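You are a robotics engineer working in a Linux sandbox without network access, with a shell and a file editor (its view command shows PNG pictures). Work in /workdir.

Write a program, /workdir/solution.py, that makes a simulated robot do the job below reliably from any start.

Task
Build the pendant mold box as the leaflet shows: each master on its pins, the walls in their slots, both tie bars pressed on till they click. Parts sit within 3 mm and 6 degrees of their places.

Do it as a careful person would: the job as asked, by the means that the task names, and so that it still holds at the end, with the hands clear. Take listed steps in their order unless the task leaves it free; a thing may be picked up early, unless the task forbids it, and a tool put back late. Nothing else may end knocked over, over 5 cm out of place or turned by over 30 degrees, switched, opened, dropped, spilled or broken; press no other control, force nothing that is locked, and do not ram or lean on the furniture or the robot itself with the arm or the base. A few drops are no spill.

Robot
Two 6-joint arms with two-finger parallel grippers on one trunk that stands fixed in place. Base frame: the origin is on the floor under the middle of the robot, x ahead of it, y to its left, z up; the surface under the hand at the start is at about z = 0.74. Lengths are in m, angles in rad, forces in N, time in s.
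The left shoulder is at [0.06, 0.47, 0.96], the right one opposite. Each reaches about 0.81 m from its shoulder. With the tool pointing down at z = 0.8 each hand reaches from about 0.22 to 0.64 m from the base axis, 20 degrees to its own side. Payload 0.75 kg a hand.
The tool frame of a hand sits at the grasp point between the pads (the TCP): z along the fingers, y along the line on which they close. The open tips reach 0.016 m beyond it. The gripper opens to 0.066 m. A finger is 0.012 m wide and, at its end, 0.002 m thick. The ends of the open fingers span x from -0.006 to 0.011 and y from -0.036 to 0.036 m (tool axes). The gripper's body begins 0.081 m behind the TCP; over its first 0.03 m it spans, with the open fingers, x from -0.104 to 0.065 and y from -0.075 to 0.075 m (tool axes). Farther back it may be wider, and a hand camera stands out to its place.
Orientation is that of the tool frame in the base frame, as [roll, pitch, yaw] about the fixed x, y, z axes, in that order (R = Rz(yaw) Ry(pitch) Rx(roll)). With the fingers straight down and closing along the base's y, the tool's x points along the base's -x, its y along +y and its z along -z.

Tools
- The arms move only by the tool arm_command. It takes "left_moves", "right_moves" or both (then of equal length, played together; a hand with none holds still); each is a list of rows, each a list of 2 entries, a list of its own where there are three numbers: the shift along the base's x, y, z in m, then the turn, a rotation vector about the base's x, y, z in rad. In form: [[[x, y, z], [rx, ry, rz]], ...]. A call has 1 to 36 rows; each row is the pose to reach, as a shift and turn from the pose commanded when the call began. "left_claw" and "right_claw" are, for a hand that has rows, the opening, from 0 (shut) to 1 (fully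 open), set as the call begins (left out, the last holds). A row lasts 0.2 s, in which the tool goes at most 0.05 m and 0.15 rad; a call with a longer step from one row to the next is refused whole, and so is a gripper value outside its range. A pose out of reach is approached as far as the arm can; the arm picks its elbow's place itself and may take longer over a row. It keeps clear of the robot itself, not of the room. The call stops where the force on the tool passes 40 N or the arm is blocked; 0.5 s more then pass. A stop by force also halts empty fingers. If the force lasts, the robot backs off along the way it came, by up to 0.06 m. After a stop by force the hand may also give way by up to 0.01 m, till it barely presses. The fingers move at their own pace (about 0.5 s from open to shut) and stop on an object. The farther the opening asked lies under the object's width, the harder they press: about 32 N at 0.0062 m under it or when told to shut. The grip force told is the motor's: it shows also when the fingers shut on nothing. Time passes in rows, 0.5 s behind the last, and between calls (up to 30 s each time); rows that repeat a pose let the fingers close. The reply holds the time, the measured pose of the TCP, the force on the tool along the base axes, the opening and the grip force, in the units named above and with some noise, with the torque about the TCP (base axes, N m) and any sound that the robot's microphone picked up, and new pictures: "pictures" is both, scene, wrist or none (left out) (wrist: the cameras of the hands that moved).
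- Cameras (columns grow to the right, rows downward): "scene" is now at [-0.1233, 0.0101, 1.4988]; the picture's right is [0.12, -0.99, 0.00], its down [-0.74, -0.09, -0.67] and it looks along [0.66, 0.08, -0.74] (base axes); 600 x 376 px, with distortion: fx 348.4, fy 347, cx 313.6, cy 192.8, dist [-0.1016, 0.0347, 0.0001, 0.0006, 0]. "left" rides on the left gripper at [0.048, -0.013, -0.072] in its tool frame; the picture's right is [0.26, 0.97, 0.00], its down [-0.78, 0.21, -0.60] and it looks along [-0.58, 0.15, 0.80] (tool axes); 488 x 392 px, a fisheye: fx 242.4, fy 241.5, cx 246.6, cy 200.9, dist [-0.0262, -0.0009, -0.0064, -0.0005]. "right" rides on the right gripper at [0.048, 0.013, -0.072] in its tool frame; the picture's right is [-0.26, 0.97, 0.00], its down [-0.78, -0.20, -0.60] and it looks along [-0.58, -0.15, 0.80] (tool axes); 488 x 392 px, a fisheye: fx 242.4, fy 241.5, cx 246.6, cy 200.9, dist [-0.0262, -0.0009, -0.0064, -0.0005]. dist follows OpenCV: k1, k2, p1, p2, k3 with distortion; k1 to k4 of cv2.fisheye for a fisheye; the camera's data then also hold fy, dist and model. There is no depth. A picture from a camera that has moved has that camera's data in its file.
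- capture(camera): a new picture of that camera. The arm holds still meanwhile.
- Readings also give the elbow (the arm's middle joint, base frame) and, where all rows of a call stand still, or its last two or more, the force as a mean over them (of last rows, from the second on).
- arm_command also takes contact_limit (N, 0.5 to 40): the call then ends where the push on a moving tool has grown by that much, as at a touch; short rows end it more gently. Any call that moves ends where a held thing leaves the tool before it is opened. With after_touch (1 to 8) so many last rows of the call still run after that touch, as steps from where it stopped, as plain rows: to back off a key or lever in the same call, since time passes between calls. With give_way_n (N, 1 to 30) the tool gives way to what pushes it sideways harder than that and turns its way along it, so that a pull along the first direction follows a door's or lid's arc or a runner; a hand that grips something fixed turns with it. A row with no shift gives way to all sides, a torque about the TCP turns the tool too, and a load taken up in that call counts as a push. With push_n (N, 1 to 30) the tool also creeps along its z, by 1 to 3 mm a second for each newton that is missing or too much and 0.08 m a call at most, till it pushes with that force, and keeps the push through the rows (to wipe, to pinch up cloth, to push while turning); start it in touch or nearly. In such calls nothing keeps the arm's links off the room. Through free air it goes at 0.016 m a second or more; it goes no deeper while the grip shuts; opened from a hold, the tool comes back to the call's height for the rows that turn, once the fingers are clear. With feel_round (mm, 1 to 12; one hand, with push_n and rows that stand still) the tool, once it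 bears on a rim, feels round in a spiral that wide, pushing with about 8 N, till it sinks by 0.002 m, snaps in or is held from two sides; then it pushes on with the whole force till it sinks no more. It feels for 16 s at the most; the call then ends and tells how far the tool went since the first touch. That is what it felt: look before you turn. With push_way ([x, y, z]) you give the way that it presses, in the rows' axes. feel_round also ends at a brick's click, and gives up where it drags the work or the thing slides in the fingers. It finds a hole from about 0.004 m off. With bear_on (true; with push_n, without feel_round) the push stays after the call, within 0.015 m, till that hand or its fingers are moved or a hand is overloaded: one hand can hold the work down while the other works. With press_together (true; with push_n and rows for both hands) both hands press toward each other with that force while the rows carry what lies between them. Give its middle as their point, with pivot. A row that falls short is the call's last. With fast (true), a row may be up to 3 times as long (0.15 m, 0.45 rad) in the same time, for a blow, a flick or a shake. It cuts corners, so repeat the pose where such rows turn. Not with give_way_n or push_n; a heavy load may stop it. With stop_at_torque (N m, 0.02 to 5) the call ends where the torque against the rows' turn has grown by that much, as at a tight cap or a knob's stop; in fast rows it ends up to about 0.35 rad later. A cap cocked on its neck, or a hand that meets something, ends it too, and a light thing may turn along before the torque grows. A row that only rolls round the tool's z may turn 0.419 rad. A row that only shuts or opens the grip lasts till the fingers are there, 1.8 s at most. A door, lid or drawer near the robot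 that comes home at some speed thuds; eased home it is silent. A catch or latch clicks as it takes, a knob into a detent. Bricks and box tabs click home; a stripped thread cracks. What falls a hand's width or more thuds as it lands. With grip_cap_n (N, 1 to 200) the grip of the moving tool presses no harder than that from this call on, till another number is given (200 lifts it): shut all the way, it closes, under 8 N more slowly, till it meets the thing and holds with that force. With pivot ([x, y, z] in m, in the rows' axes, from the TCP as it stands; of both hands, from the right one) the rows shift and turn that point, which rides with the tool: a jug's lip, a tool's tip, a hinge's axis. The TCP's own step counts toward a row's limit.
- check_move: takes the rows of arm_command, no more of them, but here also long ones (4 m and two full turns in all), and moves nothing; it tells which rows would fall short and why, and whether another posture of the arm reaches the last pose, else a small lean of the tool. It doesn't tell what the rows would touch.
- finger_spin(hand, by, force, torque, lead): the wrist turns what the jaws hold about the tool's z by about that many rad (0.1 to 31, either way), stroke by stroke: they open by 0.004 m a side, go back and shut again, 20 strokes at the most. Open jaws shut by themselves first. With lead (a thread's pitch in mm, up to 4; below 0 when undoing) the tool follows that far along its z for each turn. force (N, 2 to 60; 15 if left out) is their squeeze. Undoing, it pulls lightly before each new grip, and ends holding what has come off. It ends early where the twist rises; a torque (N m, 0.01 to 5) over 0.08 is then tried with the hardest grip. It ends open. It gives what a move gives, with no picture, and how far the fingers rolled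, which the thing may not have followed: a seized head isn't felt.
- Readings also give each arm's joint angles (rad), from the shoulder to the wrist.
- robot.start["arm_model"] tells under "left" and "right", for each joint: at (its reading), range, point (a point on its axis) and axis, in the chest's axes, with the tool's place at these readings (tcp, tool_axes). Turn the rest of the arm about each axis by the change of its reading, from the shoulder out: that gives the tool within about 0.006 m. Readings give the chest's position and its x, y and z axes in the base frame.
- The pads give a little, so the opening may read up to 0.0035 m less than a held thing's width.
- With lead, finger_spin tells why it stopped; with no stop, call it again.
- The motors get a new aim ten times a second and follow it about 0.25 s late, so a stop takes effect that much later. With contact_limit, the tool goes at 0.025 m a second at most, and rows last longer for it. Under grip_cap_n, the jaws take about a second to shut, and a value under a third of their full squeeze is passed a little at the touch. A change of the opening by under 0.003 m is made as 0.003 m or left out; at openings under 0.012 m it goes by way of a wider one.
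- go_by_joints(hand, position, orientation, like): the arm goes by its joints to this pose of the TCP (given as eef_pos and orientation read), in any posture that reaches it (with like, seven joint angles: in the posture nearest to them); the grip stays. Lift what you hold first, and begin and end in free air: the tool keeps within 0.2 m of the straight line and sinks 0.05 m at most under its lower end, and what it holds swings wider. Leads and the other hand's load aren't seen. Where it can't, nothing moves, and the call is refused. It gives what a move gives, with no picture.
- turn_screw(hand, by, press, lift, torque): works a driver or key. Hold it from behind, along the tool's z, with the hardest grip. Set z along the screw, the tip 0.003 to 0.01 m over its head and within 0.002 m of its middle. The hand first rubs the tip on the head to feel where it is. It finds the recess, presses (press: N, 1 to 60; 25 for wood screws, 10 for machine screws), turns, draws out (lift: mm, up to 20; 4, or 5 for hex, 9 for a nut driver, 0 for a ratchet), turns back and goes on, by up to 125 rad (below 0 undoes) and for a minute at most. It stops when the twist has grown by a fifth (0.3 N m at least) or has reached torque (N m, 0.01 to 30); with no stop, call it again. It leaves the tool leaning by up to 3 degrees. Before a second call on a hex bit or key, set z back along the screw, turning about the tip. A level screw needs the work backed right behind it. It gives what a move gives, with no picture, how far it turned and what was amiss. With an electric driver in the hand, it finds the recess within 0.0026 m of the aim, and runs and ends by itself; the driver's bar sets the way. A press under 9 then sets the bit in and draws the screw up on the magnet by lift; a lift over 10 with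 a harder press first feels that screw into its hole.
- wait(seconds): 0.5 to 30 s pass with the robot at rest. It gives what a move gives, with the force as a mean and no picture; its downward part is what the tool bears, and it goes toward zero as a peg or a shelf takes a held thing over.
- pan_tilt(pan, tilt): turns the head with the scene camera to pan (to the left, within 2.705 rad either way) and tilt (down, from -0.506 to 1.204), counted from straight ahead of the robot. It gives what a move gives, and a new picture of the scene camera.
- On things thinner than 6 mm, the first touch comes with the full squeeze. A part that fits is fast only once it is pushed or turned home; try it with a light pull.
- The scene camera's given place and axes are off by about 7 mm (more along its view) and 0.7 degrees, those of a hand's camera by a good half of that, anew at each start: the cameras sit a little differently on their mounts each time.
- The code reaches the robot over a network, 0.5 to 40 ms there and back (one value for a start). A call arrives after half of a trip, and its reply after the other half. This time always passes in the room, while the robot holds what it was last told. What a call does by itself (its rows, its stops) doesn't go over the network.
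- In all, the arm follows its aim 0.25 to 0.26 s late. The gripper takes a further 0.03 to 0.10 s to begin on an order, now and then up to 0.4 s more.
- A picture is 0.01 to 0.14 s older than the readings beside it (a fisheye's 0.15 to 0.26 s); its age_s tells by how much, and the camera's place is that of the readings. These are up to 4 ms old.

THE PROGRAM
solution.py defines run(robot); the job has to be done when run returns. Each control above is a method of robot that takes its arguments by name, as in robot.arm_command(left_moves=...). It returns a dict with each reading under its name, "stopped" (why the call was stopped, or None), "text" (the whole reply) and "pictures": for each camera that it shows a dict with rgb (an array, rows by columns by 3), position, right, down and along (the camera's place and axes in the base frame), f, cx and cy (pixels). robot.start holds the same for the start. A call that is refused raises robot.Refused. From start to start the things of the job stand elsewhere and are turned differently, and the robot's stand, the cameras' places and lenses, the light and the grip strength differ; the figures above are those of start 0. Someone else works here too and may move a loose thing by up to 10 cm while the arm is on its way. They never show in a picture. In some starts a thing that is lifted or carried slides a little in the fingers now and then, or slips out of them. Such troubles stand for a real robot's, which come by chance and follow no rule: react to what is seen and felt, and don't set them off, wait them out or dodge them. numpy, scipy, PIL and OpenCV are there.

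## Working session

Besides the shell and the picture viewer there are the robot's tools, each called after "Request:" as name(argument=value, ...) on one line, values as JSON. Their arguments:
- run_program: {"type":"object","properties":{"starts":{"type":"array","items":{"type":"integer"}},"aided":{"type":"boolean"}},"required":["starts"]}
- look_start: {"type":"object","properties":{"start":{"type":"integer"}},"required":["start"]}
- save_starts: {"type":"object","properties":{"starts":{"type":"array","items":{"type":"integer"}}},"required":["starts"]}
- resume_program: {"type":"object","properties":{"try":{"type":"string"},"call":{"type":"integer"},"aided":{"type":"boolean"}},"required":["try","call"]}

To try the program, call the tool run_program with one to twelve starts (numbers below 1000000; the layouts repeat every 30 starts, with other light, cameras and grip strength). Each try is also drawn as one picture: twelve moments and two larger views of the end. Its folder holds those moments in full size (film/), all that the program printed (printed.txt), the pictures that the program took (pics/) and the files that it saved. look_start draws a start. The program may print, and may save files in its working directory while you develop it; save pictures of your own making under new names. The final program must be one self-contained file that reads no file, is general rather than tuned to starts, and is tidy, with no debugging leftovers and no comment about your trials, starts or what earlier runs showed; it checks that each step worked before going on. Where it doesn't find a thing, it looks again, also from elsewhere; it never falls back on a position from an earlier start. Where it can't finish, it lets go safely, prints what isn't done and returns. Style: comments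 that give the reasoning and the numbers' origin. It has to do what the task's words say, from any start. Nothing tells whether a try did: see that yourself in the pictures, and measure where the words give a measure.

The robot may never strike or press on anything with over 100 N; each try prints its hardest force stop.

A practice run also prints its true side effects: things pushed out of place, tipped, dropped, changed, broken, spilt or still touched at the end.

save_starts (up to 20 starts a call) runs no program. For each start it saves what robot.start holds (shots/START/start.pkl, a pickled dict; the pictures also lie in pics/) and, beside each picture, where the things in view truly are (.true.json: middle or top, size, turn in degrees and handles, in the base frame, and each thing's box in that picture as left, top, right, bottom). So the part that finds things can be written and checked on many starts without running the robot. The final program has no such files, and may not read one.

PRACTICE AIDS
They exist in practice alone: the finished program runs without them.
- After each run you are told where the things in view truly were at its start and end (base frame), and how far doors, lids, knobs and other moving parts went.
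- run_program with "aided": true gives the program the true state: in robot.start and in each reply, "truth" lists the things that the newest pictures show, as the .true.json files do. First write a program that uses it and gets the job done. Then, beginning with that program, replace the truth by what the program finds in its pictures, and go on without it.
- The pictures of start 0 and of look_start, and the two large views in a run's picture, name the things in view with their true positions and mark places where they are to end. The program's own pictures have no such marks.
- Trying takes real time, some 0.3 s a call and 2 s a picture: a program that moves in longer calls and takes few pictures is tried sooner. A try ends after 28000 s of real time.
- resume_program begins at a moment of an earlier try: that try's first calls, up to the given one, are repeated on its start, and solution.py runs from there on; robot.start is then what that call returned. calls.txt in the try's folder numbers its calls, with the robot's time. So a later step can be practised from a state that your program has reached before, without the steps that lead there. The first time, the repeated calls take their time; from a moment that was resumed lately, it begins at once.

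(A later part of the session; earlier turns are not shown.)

View /workdir/v/m0.png

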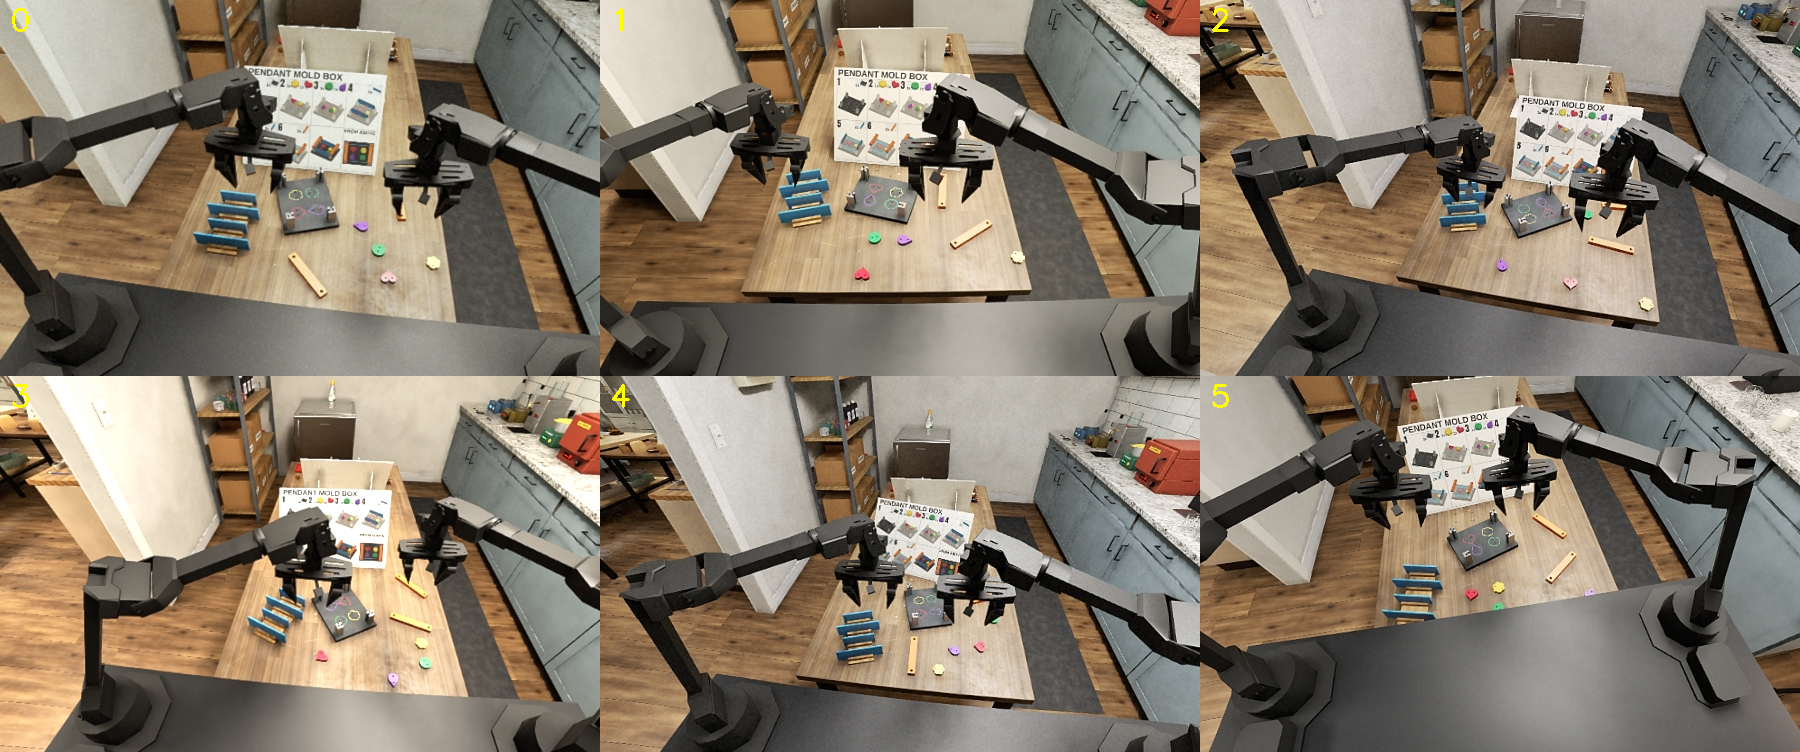

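View /workdir/v/m1.png

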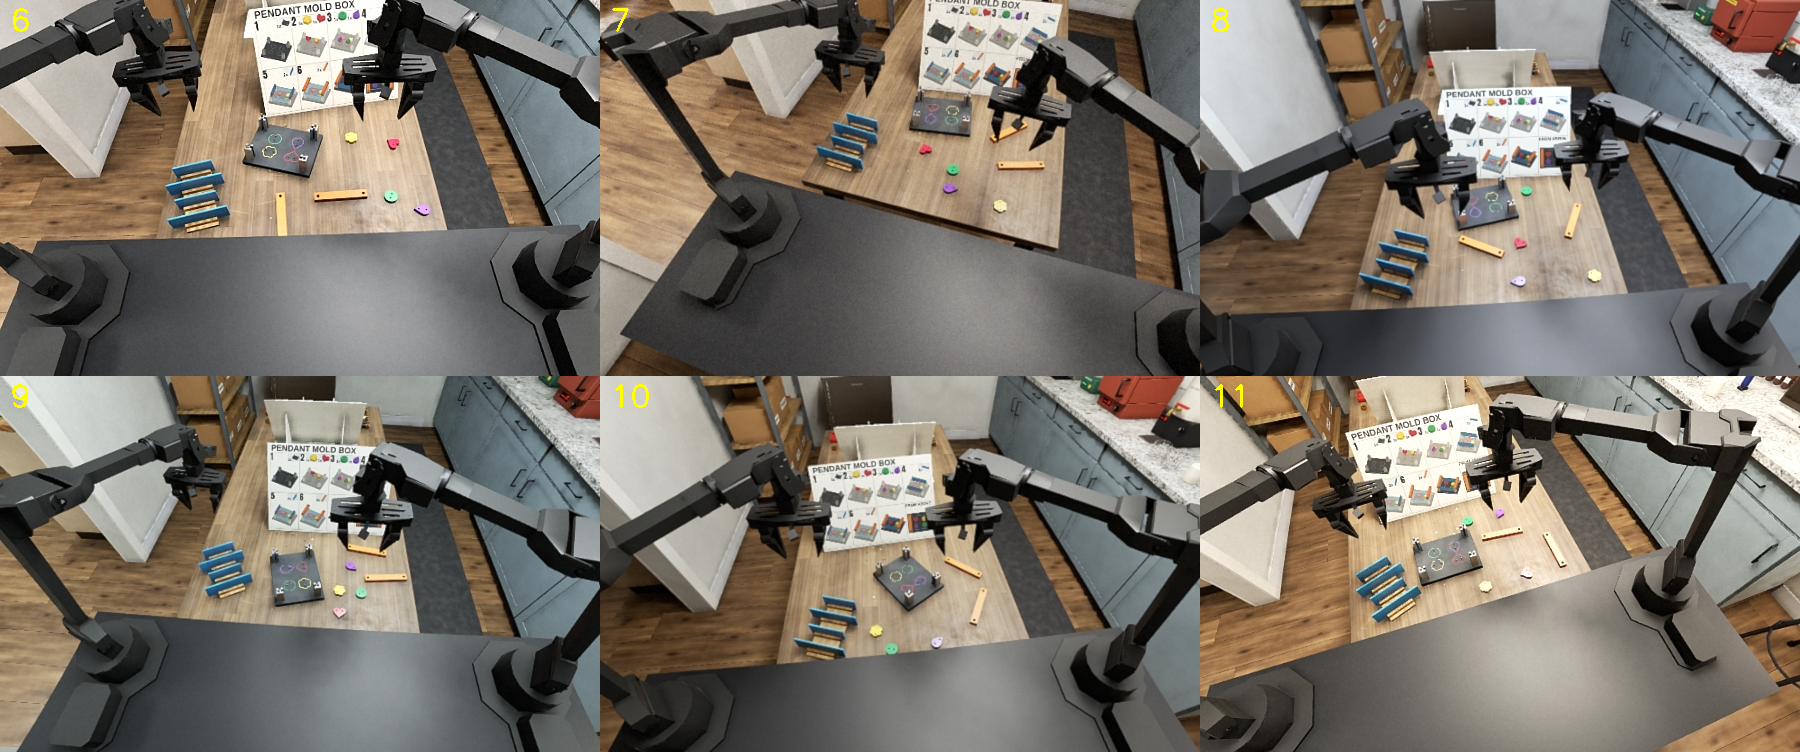

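View /workdir/v/m2.png

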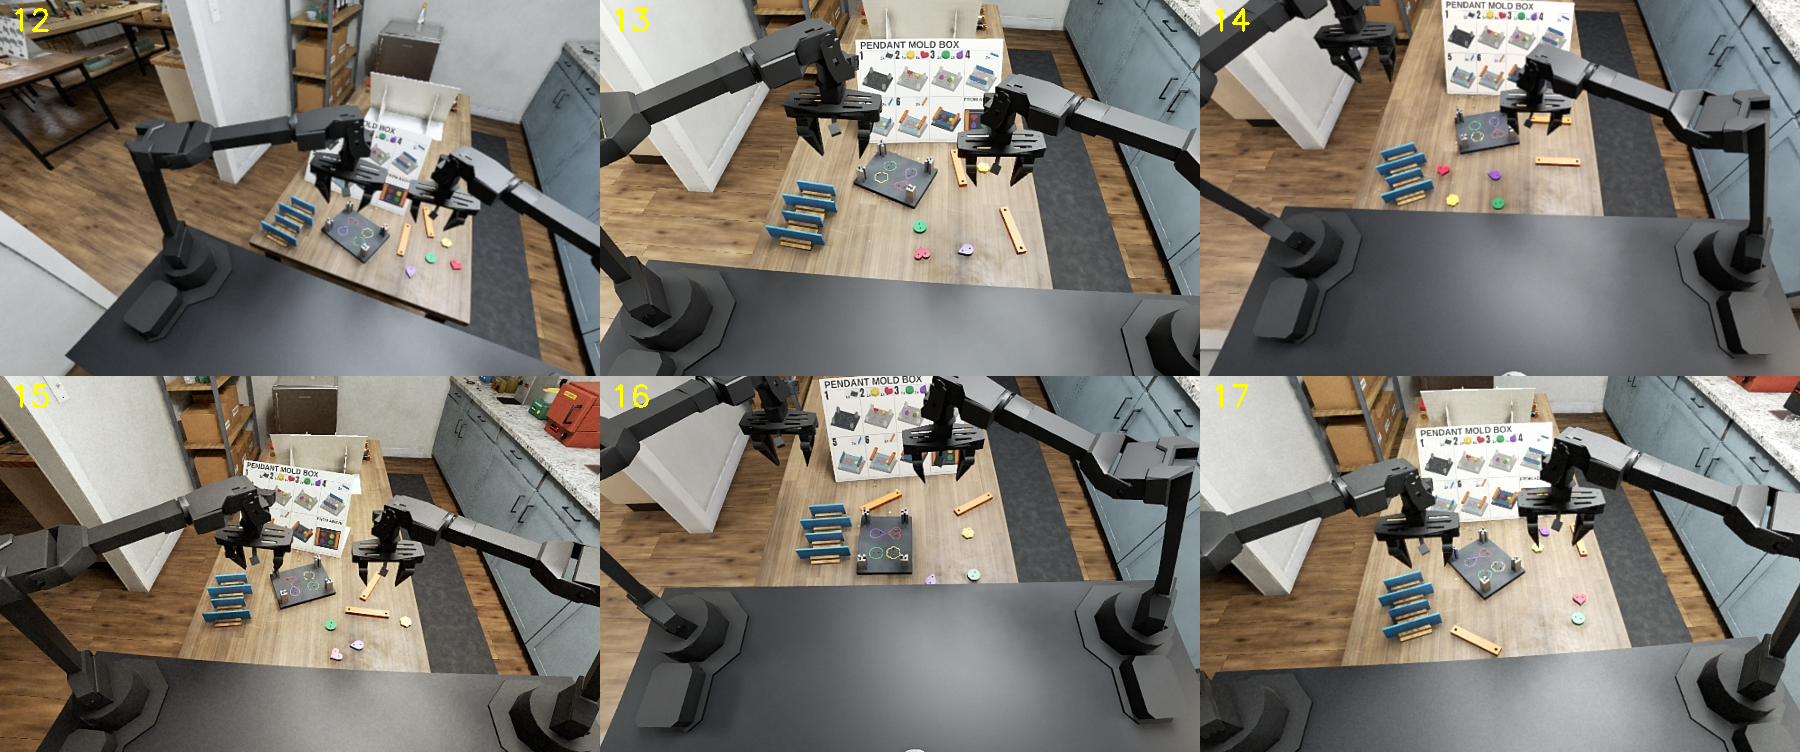

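```bash
cd /workdir; mkdir -p dev; cat > dev/base_explore.py <<'E'
import numpy as np, pickle
from scipy.spatial.transform import Rotation as Rot
def down(yaw):
    return Rot.from_euler('xyz',[np.pi,0,np.pi+yaw]).as_matrix()
class Bot:
    def __init__(s,robot):
        s.r=robot; s.last=robot.start; s.log=[]
        s.cmd={h:s.meas(h) for h in ('left','right')}
    def meas(s,h):
        return np.array(s.last[h+'_eef_pos']),Rot.from_euler('xyz',s.last[h+'_orientation']).as_matrix()
    def go(s,h,p,R,step=0.04,hold=1,**kw):
        p0,R0=s.cmd[h]
        d=np.array(p)-p0; w=Rot.from_matrix(R@R0.T).as_rotvec()
        n=int(max(1,np.ceil(np.linalg.norm(d)/step),np.ceil(np.linalg.norm(w)/0.13)))
        rows=[[list(d*k/n),list(w*k/n)] for k in range(1,n+1)]+[[list(d),list(w)]]*hold
        s.last=s.r.arm_command(**{h+'_moves':rows},**kw)
        s.cmd[h]=(np.array(p,float),R)
        pm,Rm=s.meas(h)
        print(h,'t',s.last['time'],'err',np.round((pm-p)*1000,1),np.round(np.degrees(Rot.from_matrix(Rm@R.T).as_rotvec()),2),s.last['stopped'],s.last[h+'_wrist_force'])
        s.log.append(s.last)
        return s.last
    def save(s):
        pickle.dump(s.log,open('log.pkl','wb'))
E
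cat dev/base_explore.py > solution.py; cat >> solution.py <<'E'
def run(robot):
    b=Bot(robot)
    T={t['name']:t for t in robot.start['truth']}
    print(robot.start['truth'])
    c=np.array(T['mold box base']['centre']); yaw=np.radians(T['mold box base']['yaw'])
    b.go('right',[0.3,-0.35,1.0],down(0))
    r=b.go('left',[0.55,0.09,1.0],down(0),pictures='both')
    print(r['text'])
    b.go('left',[0.62,0.12,0.98],Rot.from_euler('y',-0.5).as_matrix()@down(0),pictures='wrist')
    b.go('left',[0.58,0.09,0.92],Rot.from_euler('y',-0.5).as_matrix()@down(0),pictures='wrist')
    b.go('left',[c[0],c[1],0.92],down(0),pictures='wrist')
    for a in (0,-np.pi/2,0,np.pi/2):
        R=down(yaw+a)
        b.go('left',[c[0],c[1],0.86]+R[:,0]*0.04,R,pictures='wrist')
        b.go('left',[c[0],c[1],0.83]+R[:,0]*0.01,R,pictures='wrist')
        b.go('left',[c[0],c[1],0.86],R)
    b.go('left',[c[0],c[1],0.9],down(0))
    w=np.array(T['wall rack']['centre'])
    b.go('left',[w[0]-0.1,w[1],0.9],down(0),pictures='wrist')
    b.go('left',[w[0]-0.1,w[1],0.82],down(0),pictures='wrist')
    b.go('left',[w[0],w[1],0.84],down(np.pi/2),pictures='wrist')
    b.go('left',[w[0],w[1],1.0],down(0))
    for n in ['heart master','flower master','disc master','teardrop master','tie bar']:
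        w=np.array(T[n]['centre'])
        b.go('right',[w[0],w[1],0.86],down(0))
        b.go('right',[w[0],w[1],0.785],down(0),pictures='wrist')
        b.go('right',[w[0],w[1],0.86],down(0))
    b.save()
E
```

```text
(no output)
```

Request:
run_program(starts=[0], aided=true)

```text
start 0: the program ran to its end; ended at 60 s after 37 calls; force stops 0; side effects: none; picture: runs/004_start0/film.png
truly, at the start (base frame, m): mold box base middle [0.521, 0.095, 0.776], turned 18.0 degrees; heart master middle [0.318, -0.134, 0.746], turned 96.0 degrees; flower master middle [0.368, -0.248, 0.746], turned 166.0 degrees; teardrop master middle [0.463, -0.062, 0.746], turned -5.0 degrees; disc master middle [0.391, -0.11, 0.746], turned 73.0 degrees; long mold wall middle [0.351, 0.287, 0.77], turned -92.0 degrees; short mold wall middle [0.401, 0.286, 0.77], turned -92.0 degrees; long mold wall middle [0.451, 0.284, 0.77], turned -92.0 degrees; short mold wall middle [0.501, 0.283, 0.77], turned -92.0 degrees; tie bar middle [0.298, 0.062, 0.747], turned -47.0 degrees; tie bar middle [0.566, -0.168, 0.747], turned 97.0 degrees; wall rack middle [0.426, 0.285, 0.749], turned -92.0 degrees
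truly, at the end (base frame, m): mold box base middle [0.521, 0.095, 0.776], turned 18.0 degrees; heart master middle [0.318, -0.134, 0.746], turned 96.0 degrees; flower master middle [0.368, -0.248, 0.746], turned 166.0 degrees; teardrop master middle [0.463, -0.062, 0.746], turned -5.0 degrees; disc master middle [0.391, -0.11, 0.746], turned 73.0 degrees; long mold wall middle [0.351, 0.287, 0.77], turned -92.0 degrees; short mold wall middle [0.401, 0.286, 0.77], turned -92.0 degrees; long mold wall middle [0.451, 0.284, 0.77], turned -92.0 degrees; short mold wall middle [0.501, 0.283, 0.77], turned -92.0 degrees; tie bar middle [0.298, 0.062, 0.747], turned -47.0 degrees; tie bar middle [0.566, -0.168, 0.747], turned 97.0 degrees; wall rack middle [0.426, 0.285, 0.749], turned -92.0 degrees; pendant mold box leaflet middle [0.765, 0.109, 0.873], turned -90.0 degrees
e [-3.2, 3.0, -0.6]
left t 9.1 err [-76.   25.1   4.3] [ 0.95  0.73 -0.38] None [2.8, -1.2, -0.4]
left t 10.2 err [-80.8  26.7  10.2] [0.83 0.69 0.08] None [-2.5, 2.5, 0.3]
left t 11.2 err [-79.4  26.3   2.7] [ 1.24  1.12 -0.1 ] None [-1.3, 1.2, -1.0]
left t 14.5 err [-79.4  22.4   1.9] [0.66 1.88 0.02] None [3.6, -1.9, -1.3]
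left t 15.6 err [-78.7  27.2   9.3] [ 0.36  1.48 -0.1 ] None [-2.0, 1.8, 0.7]
left t 16.6 err [-78.9  26.5   7. ] [ 0.55  1.66 -0.1 ] None [-3.3, 3.1, -1.2]
left t 19.9 err [-76.2  26.    1. ] [ 1.07  0.89 -0.32] None [2.4, -3.4, -0.4]
left t 21.0 err [-80.4  26.1  10.8] [0.76 0.55 0.02] None [-2.4, 2.5, -0.6]
left t 21.9 err [-79.7  23.9   4.1] [ 0.96  0.85 -0.1 ] None [-2.4, 1.3, -1.9]
left t 25.2 err [-75.6  26.1   8.1] [ 1.74  0.78 -0.3 ] None [-3.4, 4.5, -0.5]
left t 26.4 err [-77.9  22.5  -2. ] [ 2.19  1.23 -0.07] None [4.1, -2.7, -1.4]
left t 27.3 err [-77.   21.4  -1.2] [ 2.06  1.06 -0.13] None [2.8, -3.0, -0.7]
left t 31.0 err [-79.5  25.   -4.7] [1.18 1.72 0.01] None [-0.1, 0.6, -0.8]
left t 33.1 err [-74.5  21.7  16.4] [-0.09  0.29 -0.09] None [0.4, -2.3, 0.5]
left t 34.5 err [-75.3  22.1  18.9] [-0.61 -0.29  0.02] None [0.3, -0.6, 1.3]
left t 37.8 err [-80.8  23.1  13.7] [ 1.09  0.2  -0.58] None [-1.9, 0.0, 0.3]
left t 41.1 err [-78.8  23.1   6.9] [0.32 1.49 0.32] None [0.6, -0.1, -1.7]
right t 43.3 err [-3.2 -3.5  0.5] [-0.09  0.   -0.02] None [-1.7, -2.3, 0.6]
right t 44.4 err [-3.1 -2.3  5. ] [ 0.61 -0.57 -0.09] None [1.2, -0.2, 1.1]
right t 45.5 err [-6.5 -6.3 -9. ] [-0.89  0.63 -0.09] None [0.3, -0.8, -1.4]
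right t 47.0 err [-3.5  0.3 -3.2] [-0.09  0.4  -0.21] None [2.8, 0.9, -2.0]
right t 48.1 err [-2.4  0.7  4. ] [ 0.66 -0.69 -0.32] None [0.0, -0.1, -0.3]
right t 49.3 err [-7.7 -4.  -7. ] [-0.43  0.92 -0.2 ] None [-0.1, 0.2, -1.9]
right t 50.8 err [-3.6 -4.7 -1.4] [0.09 0.   0.15] None [-2.2, -1.9, -0.4]
right t 51.9 err [-1.4 -2.5  3.4] [ 0.61 -0.52 -0.03] None [-0.1, -0.8, 1.3]
right t 53.0 err [ -5.2  -6.3 -12.6] [-1.01  0.97 -0.03] None [0.1, -0.3, -1.3]
right t 54.4 err [-4.6 -0.5 -3.2] [-0.09  0.23 -0.21] None [-3.6, -3.5, -0.1]
right t 55.5 err [-2.8 -0.6  1.9] [ 0.38 -0.29 -0.2 ] None [0.7, 0.8, 1.3]
right t 56.6 err [ -6.4  -3.9 -19.1] [-1.18  1.26 -0.08] None [-0.3, -0.4, -1.5]
right t 58.1 err [-2.1 -2.8 -5. ] [ 0.09  0.34 -0.61] None [-4.6, -3.7, 0.6]
right t 59.2 err [ 0.2 -1.5  3.1] [ 0.49 -0.29 -0.61] None [1.3, 1.3, 0.9]
right t 60.4 err [ -3.4  -3.6 -20.6] [-0.71  1.72 -0.48] None [0.1, -1.3, -1.9]
```

```bash
cd /workdir; ls runs/004_start0 runs/004_start0/*/; head -c 5000 runs/004_start0/printed.txt | tail -c 3000; cat runs/004_start0/calls.txt | head -20
```

```text
runs/004_start0:
calls.txt
film
film.png
log.pkl
pics
printed.txt
solution.py

runs/004_start0/film/:
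00_0s.png
01_4s.png
02_9s.png
03_14s.png
04_20s.png
05_25s.png
06_38s.png
07_43s.png
08_49s.png
09_54s.png
10_60s.png
11_60s.png

runs/004_start0/pics/:
000_left.json
000_left.png
000_right.json
000_right.png
000_scene.json
000_scene.png
002_left.json
002_left.png
002_scene.json
002_scene.png
003_left.json
003_left.png
004_left.json
004_left.png
005_left.json
005_left.png
006_left.json
006_left.png
008_left.json
008_left.png
010_left.json
010_left.png
012_left.json
012_left.png
014_left.json
014_left.png
016_left.json
016_left.png
018_left.json
018_left.png
020_left.json
020_left.png
024_left.json
024_left.png
025_left.json
025_left.png
026_left.json
026_left.png
031_right.json
031_right.png
034_right.json
034_right.png
038_right.json
038_right.png
042_right.json
042_right.png
045_right.json
045_right.png
left_wrist_torque: [-0.02, -0.01, 0.05]
left_finger_gap: 0.0661
left_gripper_force: 0.1
left_joint angles: [0.712, 0.894, 0.0, 0.304, 0.005, 1.951, 0.716]
left_elbow: [0.265, 0.293, 1.101]
left hand out of reach, approached as far as the arm can: row 5 (row 5: the arm is stretched; short by 0.008 m and 0.0 rad)
right_eef_pos: [0.3004, -0.3466, 1.0011]
right_orientation: [3.135, 0.0, 3.138]
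right_wrist_force: [1.5, 0.8, 0.5]
right_wrist_torque: [-0.04, 0.06, -0.02]
right_finger_gap: 0.0661
right_gripper_force: 0.1
right_joint angles: [0.469, -0.272, 0.0, 2.058, 0.007, 1.354, 0.469]
right_elbow: [0.0391, -0.4809, 1.265]
left joints allow a turn about the tool's z of: [3.665, -2.269]
chest position: [-0.0001, -0.0001, 0.9601]
chest axes: [[1.0, 0.0, 0.0], [0.0, 1.0, 0.0], [0.0, 0.0, 1.0]]
head pan, tilt: [0.12, 0.838]
left t 5.2 err [-75.6  17.4  -3.8] [ 0.91  1.54 -0.82] None [3.9, -4.0, 0.4]
left t 6.3 err [-76.4  20.1   0. ] [ 0.9   1.14 -0.76] None [1.8, -2.8, 0.6]
left t 7.8 err [-80.2  22.8   7.5] [ 0.32  0.57 -0.21] None [-3.2, 3.0, -0.6]
left t 9.1 err [-76.   25.1   4.3] [ 0.95  0.73 -0.38] None [2.8, -1.2, -0.4]
left t 10.2 err [-80.8  26.7  10.2] [0.83 0.69 0.08] None [-2.5, 2.5, 0.3]
left t 11.2 err [-79.4  26.3   2.7] [ 1.24  1.12 -0.1 ] None [-1.3, 1.2, -1.0]
left t 14.5 err [-79.4  22.4   1.9] [0.66 1.88 0.02] None [3.6, -1.9, -1.3]
left t 15.6 err [-78.7  27.2   9.3] [ 0.36  1.48 -0.1 ] None [-2.0, 1.8, 0.7]
left t 16.6 err [-78.9  26.5   7. ] [ 0.55  1.66 -0.1 ] None [-3.3, 3.1, -1.2]
left t 19.9 err [-76.2  26.    1. ] [ 1.07  0.89 -0.32] None [2.4, -3.4, -0.4]
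left t 21.0 err [-80.4  26.1  10.8] [0.76 0.55 0.02] None [-2.4, 2.5, -0.6]
left t 21.9 err [-79.7  23.9   4.1] [ 0.96  0.85 -0.1 ] None [-2.4, 1.3, -1.9]
left t 25.2 err [-75.6  26.1   8.1] [ 1.74  0.78 -0.3 ] None [-3.4, 4.5, -0.5]
left t 26.4 err [-77.9  22.5  -2. ] [ 2.19  1.23 -0.07] None [4.1, -2.7, -1.4]
left t 27.3 err [-77.   21.4  -1.2] [ 2.06  1.06 -0.13] None [2.8, -3.0, -0.7]
left t 31.0 err [-79.5  25.   -4.7] [1.18 1.72 0.01] None [-0.1, 0.6, -0.8]
left t 33.1 err [-74.5  21.7  16.4] [-0.09  0.29 -0.09] None [0.4, -2.3, 0.5]
left t 34.5 err [-75.3  22.1  18.9] [-0.61 -0.29  0.02] None [0.3, -0.6, 1.3]
left t 37.8 err [-80.8  23.1  13.7] [ 1.09  0.2  -0.58] None [-1.9, 0.0, 0.3]
left t 41.1 err [-78.8  23.1   6.9] [0.32 1.49 0.32] None [0.6, -0.1, -1.7]
right t 43.3 err [-3.2 -3.5  0.5] [-0.09  0.   -0.02] None [-1.7, -2.3, 0.6]
right t 44.4 err [-3.1 -2.3  5. ] [ 0.61 -0.57 -0.09] None [1.2, -0.2, 1.1]
right t 45.5 err [-6.5 -6.3 -9. ] [-0.89  0.63 -0.09] None [0.3, -0.8, -1.4]
right t 47.0 err [-3.5  0.3 -3.2] [-0.09  0.4  -0.21] None [2.8, 0.9, -2.0]
right t 48.1 err [-2.4  0.7  4. ] [ 0.66 -0.69 -0.32] None [0.0, -0.1, -0.3]
right t 49.3 err [-7.7 -4.  -7. ] [-0.43  0.92 -0.2 ] None [-0.1, 0.2, -1.9]
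right t 50.8 err [-3.6 -4.7 -1.4] [0.09 0.   0.15] None [-2.2, -1.9, -0.4]
right t 51.9 err [-1.4 -2.5  3.4] [ 0.61 -0.52 -0.03] None [-0.1, -0.8, 1.3]
right t1 1.9 s arm_command
2 3.5 s arm_command
3 5.2 s arm_command
4 6.3 s arm_command
5 7.8 s arm_command
6 9.1 s arm_command
7 10.2 s arm_command
8 11.2 s arm_command
9 14.5 s arm_command
10 15.6 s arm_command
11 16.6 s arm_command
12 19.9 s arm_command
13 21.0 s arm_command
14 21.9 s arm_command
15 25.2 s arm_command
16 26.4 s arm_command
17 27.3 s arm_command
18 31.0 s arm_command
19 33.1 s arm_command
20 34.5 s arm_command
```

View /workdir/runs/004_start0/film.png

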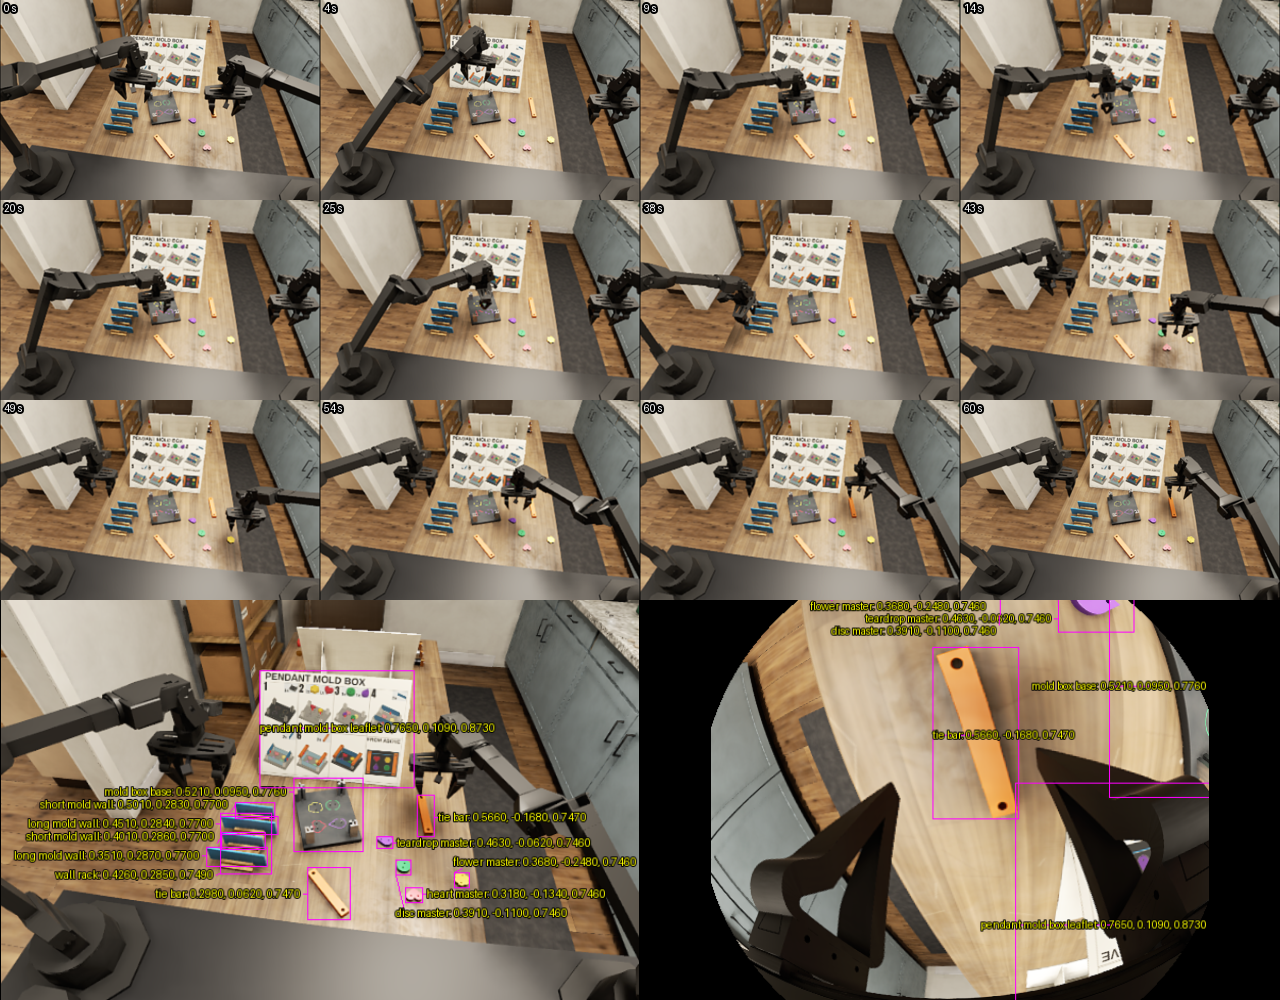

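```bash
cd /workdir; cat > dev/mont.py <<'E'
import sys,cv2,numpy as np
def mont(files,out,cols=3,scale=1.0,rot=False):
    ims=[]
    for f in files:
        im=cv2.imread(f) if isinstance(f,str) else f
        if rot: im=im[::-1,::-1].copy()
        if scale!=1: im=cv2.resize(im,None,fx=scale,fy=scale,interpolation=cv2.INTER_CUBIC)
        if isinstance(f,str): cv2.putText(im,f.split('/')[-1][:-4],(5,20),0,0.6,(0,255,255),2)
        ims.append(im)
    h=max(i.shape[0] for i in ims); w=max(i.shape[1] for i in ims)
    ims=[cv2.copyMakeBorder(i,0,h-i.shape[0],0,w-i.shape[1],0) for i in ims]
    while len(ims)%cols: ims.append(np.zeros_like(ims[0]))
    cv2.imwrite(out,np.vstack([np.hstack(ims[i:i+cols]) for i in range(0,len(ims),cols)]))
if __name__=='__main__':
    out,cols,scale,rot=sys.argv[1:5]
    mont(sys.argv[5:],out,int(cols),float(scale),int(rot))
E
P=runs/004_start0/pics; python3 dev/mont.py v/a.png 2 2 1 $P/002_left.png $P/003_left.png $P/005_left.png $P/006_left.png;  python3 dev/mont.py v/b.png 2 2 0 $P/008_left.png $P/012_left.png $P/016_left.png $P/020_left.png; head -c 2200 runs/004_start0/printed.txt | tail -c 500
```

```text
top_z': [0.74, 0.759]}]
right t 1.9 err [0.7 3.8 1.2] [ 0.32 -0.   -0.21] None [1.6, 0.9, 0.6]
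left t 3.5 err [-74.9  20.2  11.1] [-0.03  0.4   0.09] None [-2.7, 2.4, -0.4]
time: 3.5
left_eef_pos: [0.4751, 0.1102, 1.0111]
left_orientation: [-3.141, -0.007, -3.14]
left_wrist_force: [-2.7, 2.4, -0.4]
left_wrist_torque: [-0.02, -0.01, 0.05]
left_finger_gap: 0.0661
left_gripper_force: 0.1
left_joint angles: [0.712, 0.894, 0.0, 0.304, 0.005, 1.951, 0.716]
left_elbow: [0.265, 0.293, 1.101]
left hand o
```

View /workdir/v/a.png

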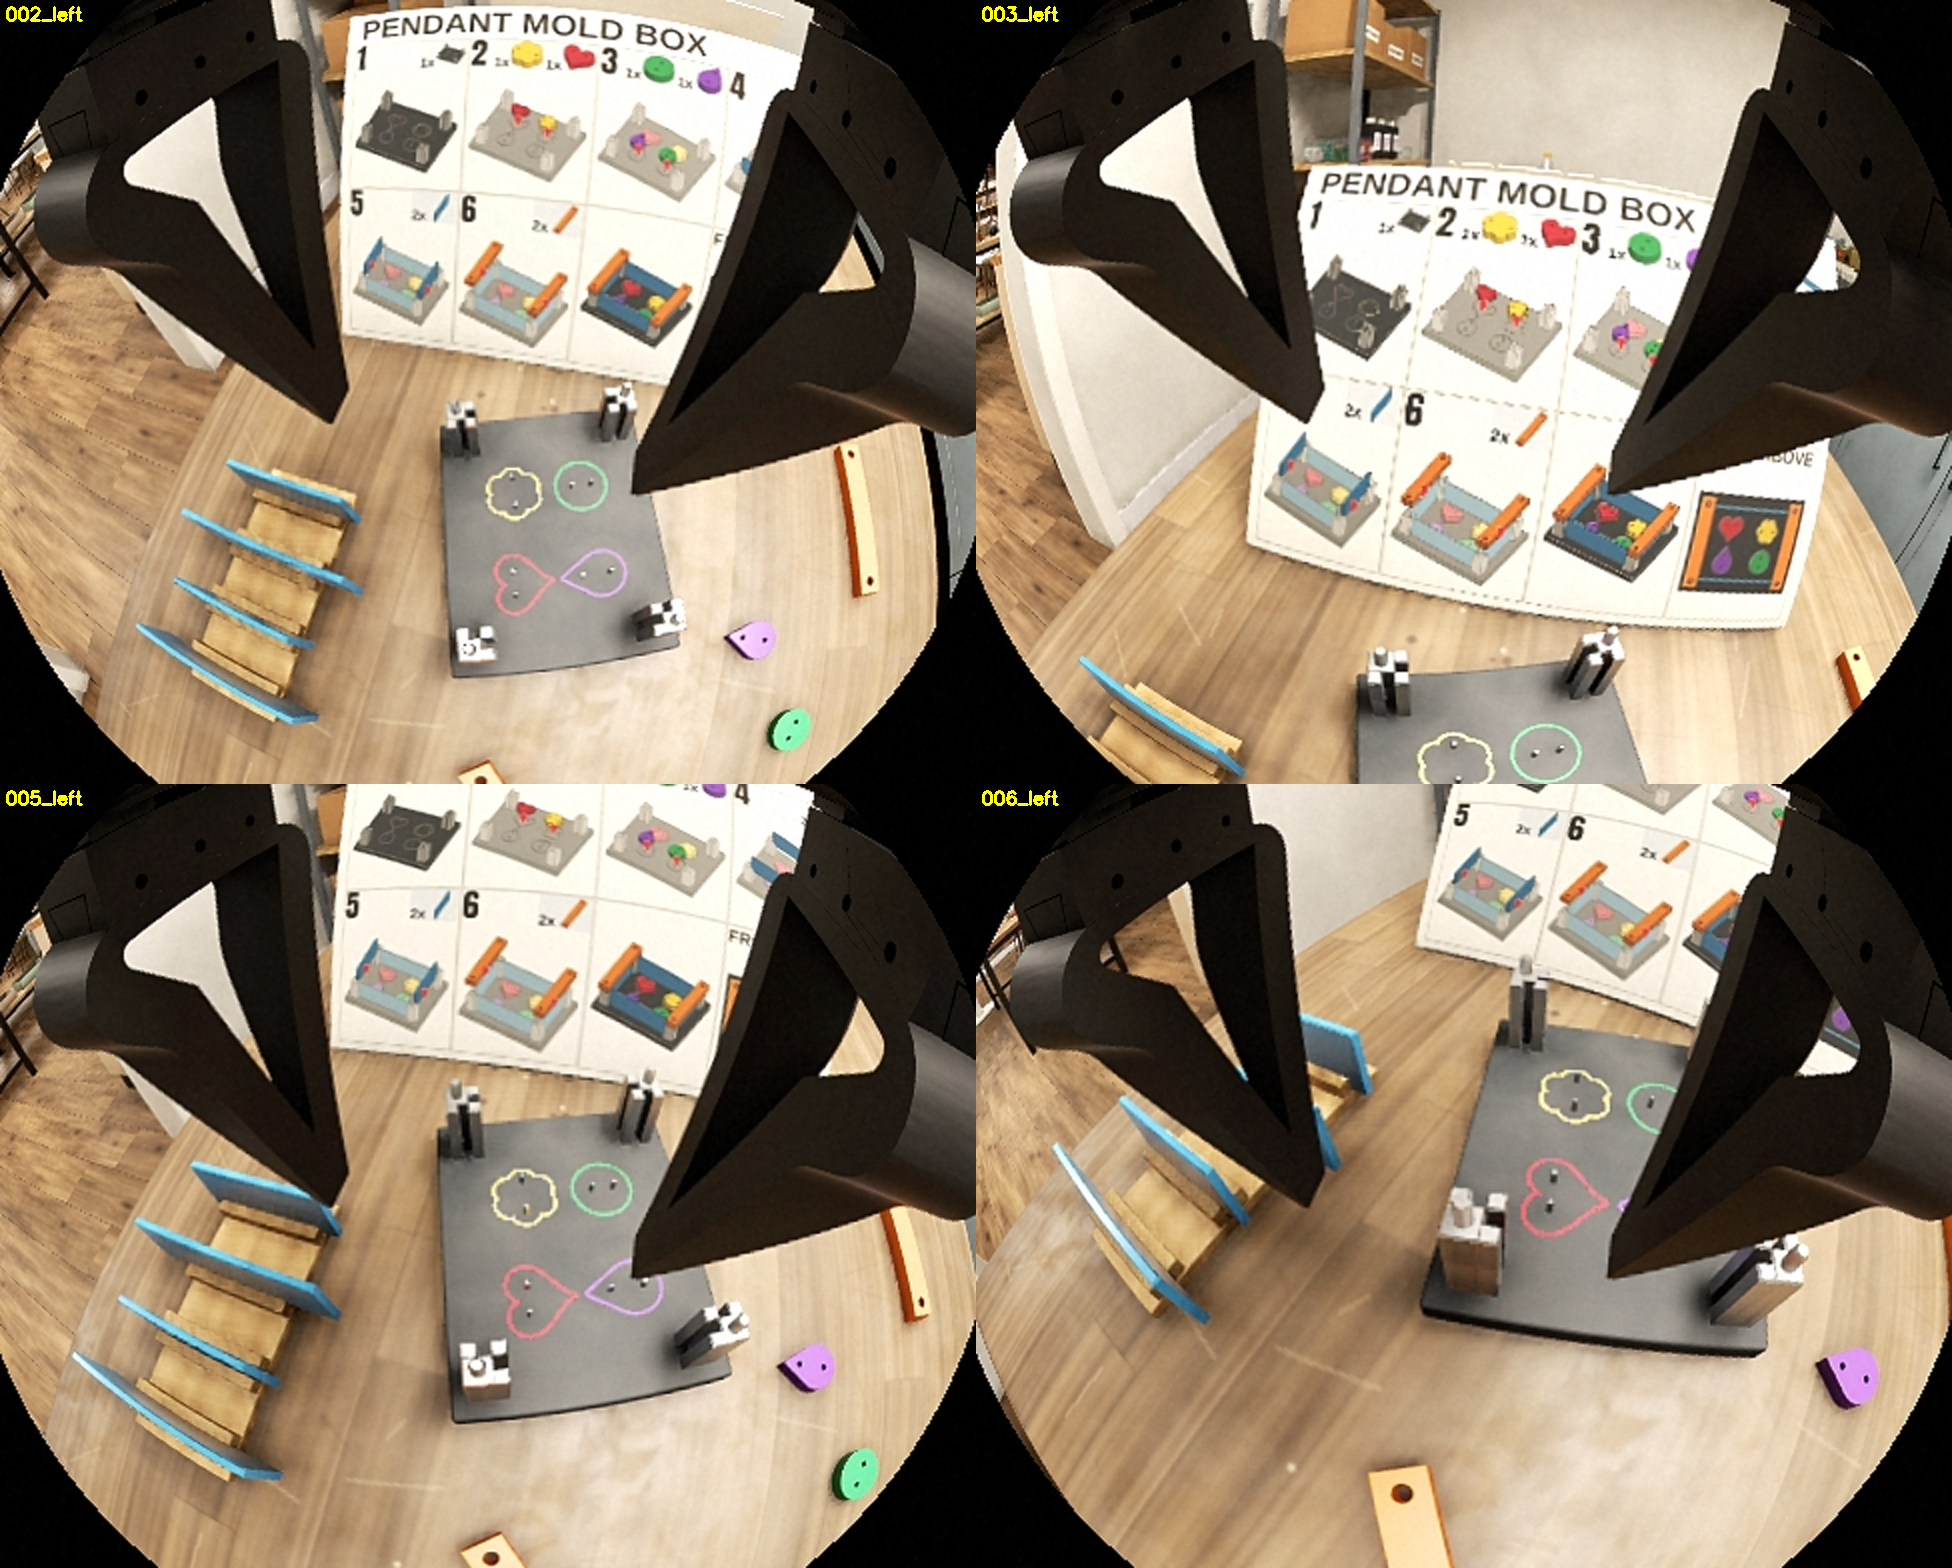

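View /workdir/v/b.png

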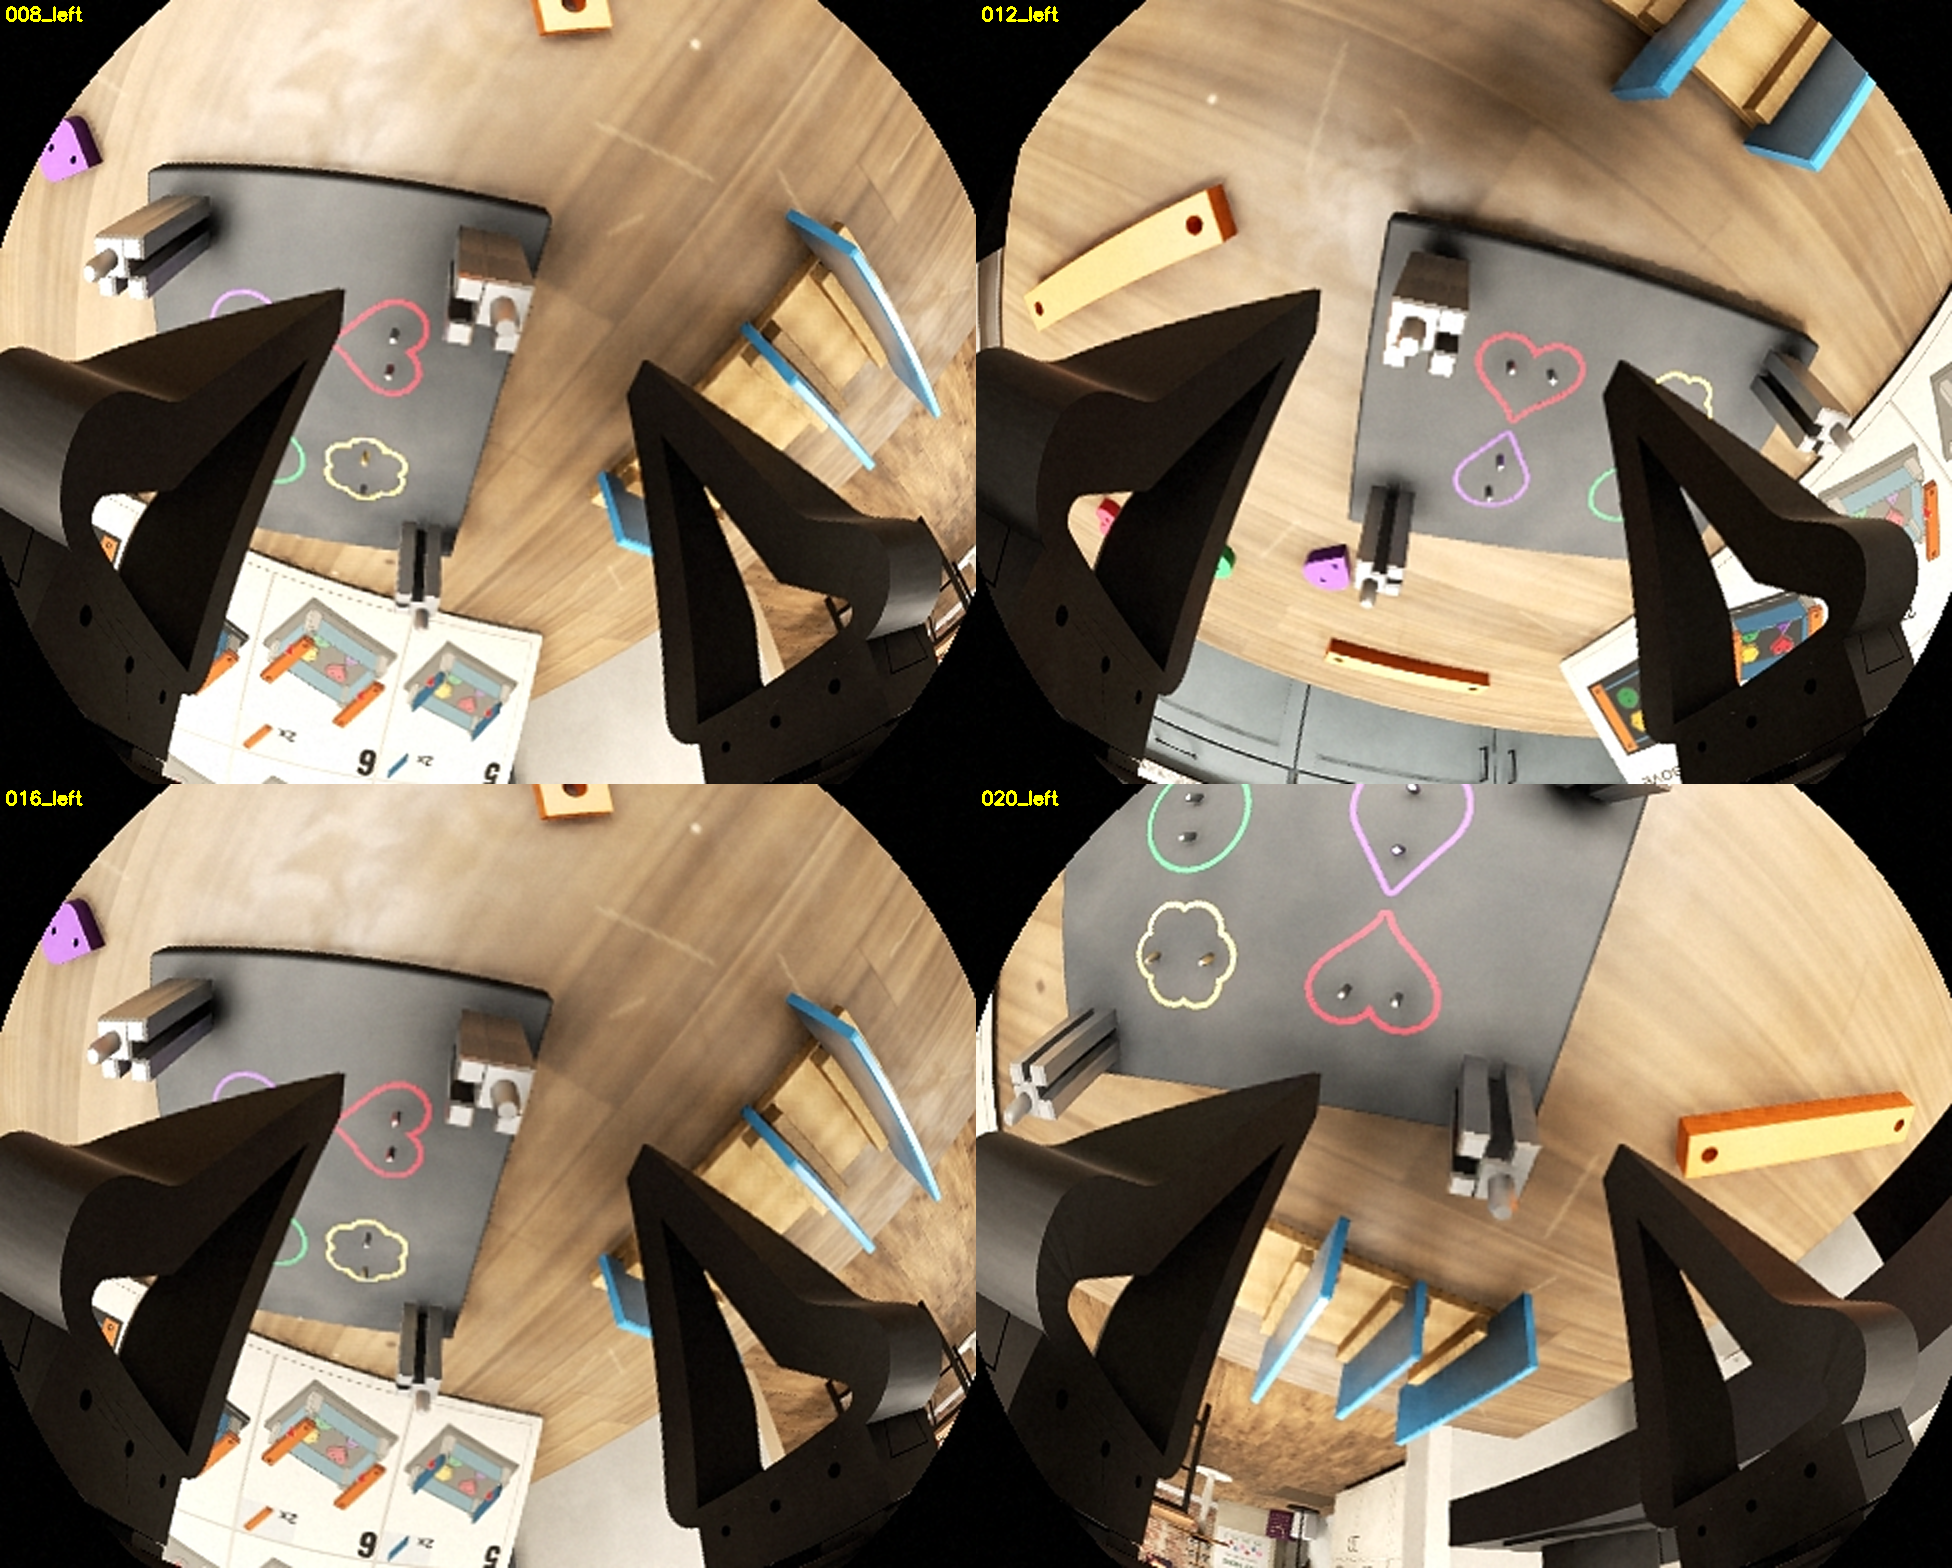

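```bash
cd /workdir; P=runs/004_start0/pics; python3 dev/mont.py v/c.png 3 1.3 1 $P/024_left.png $P/025_left.png $P/026_left.png $P/031_right.png $P/034_right.png $P/038_right.png $P/042_right.png $P/045_right.png $P/018_left.png
```

```text
(no output)
```

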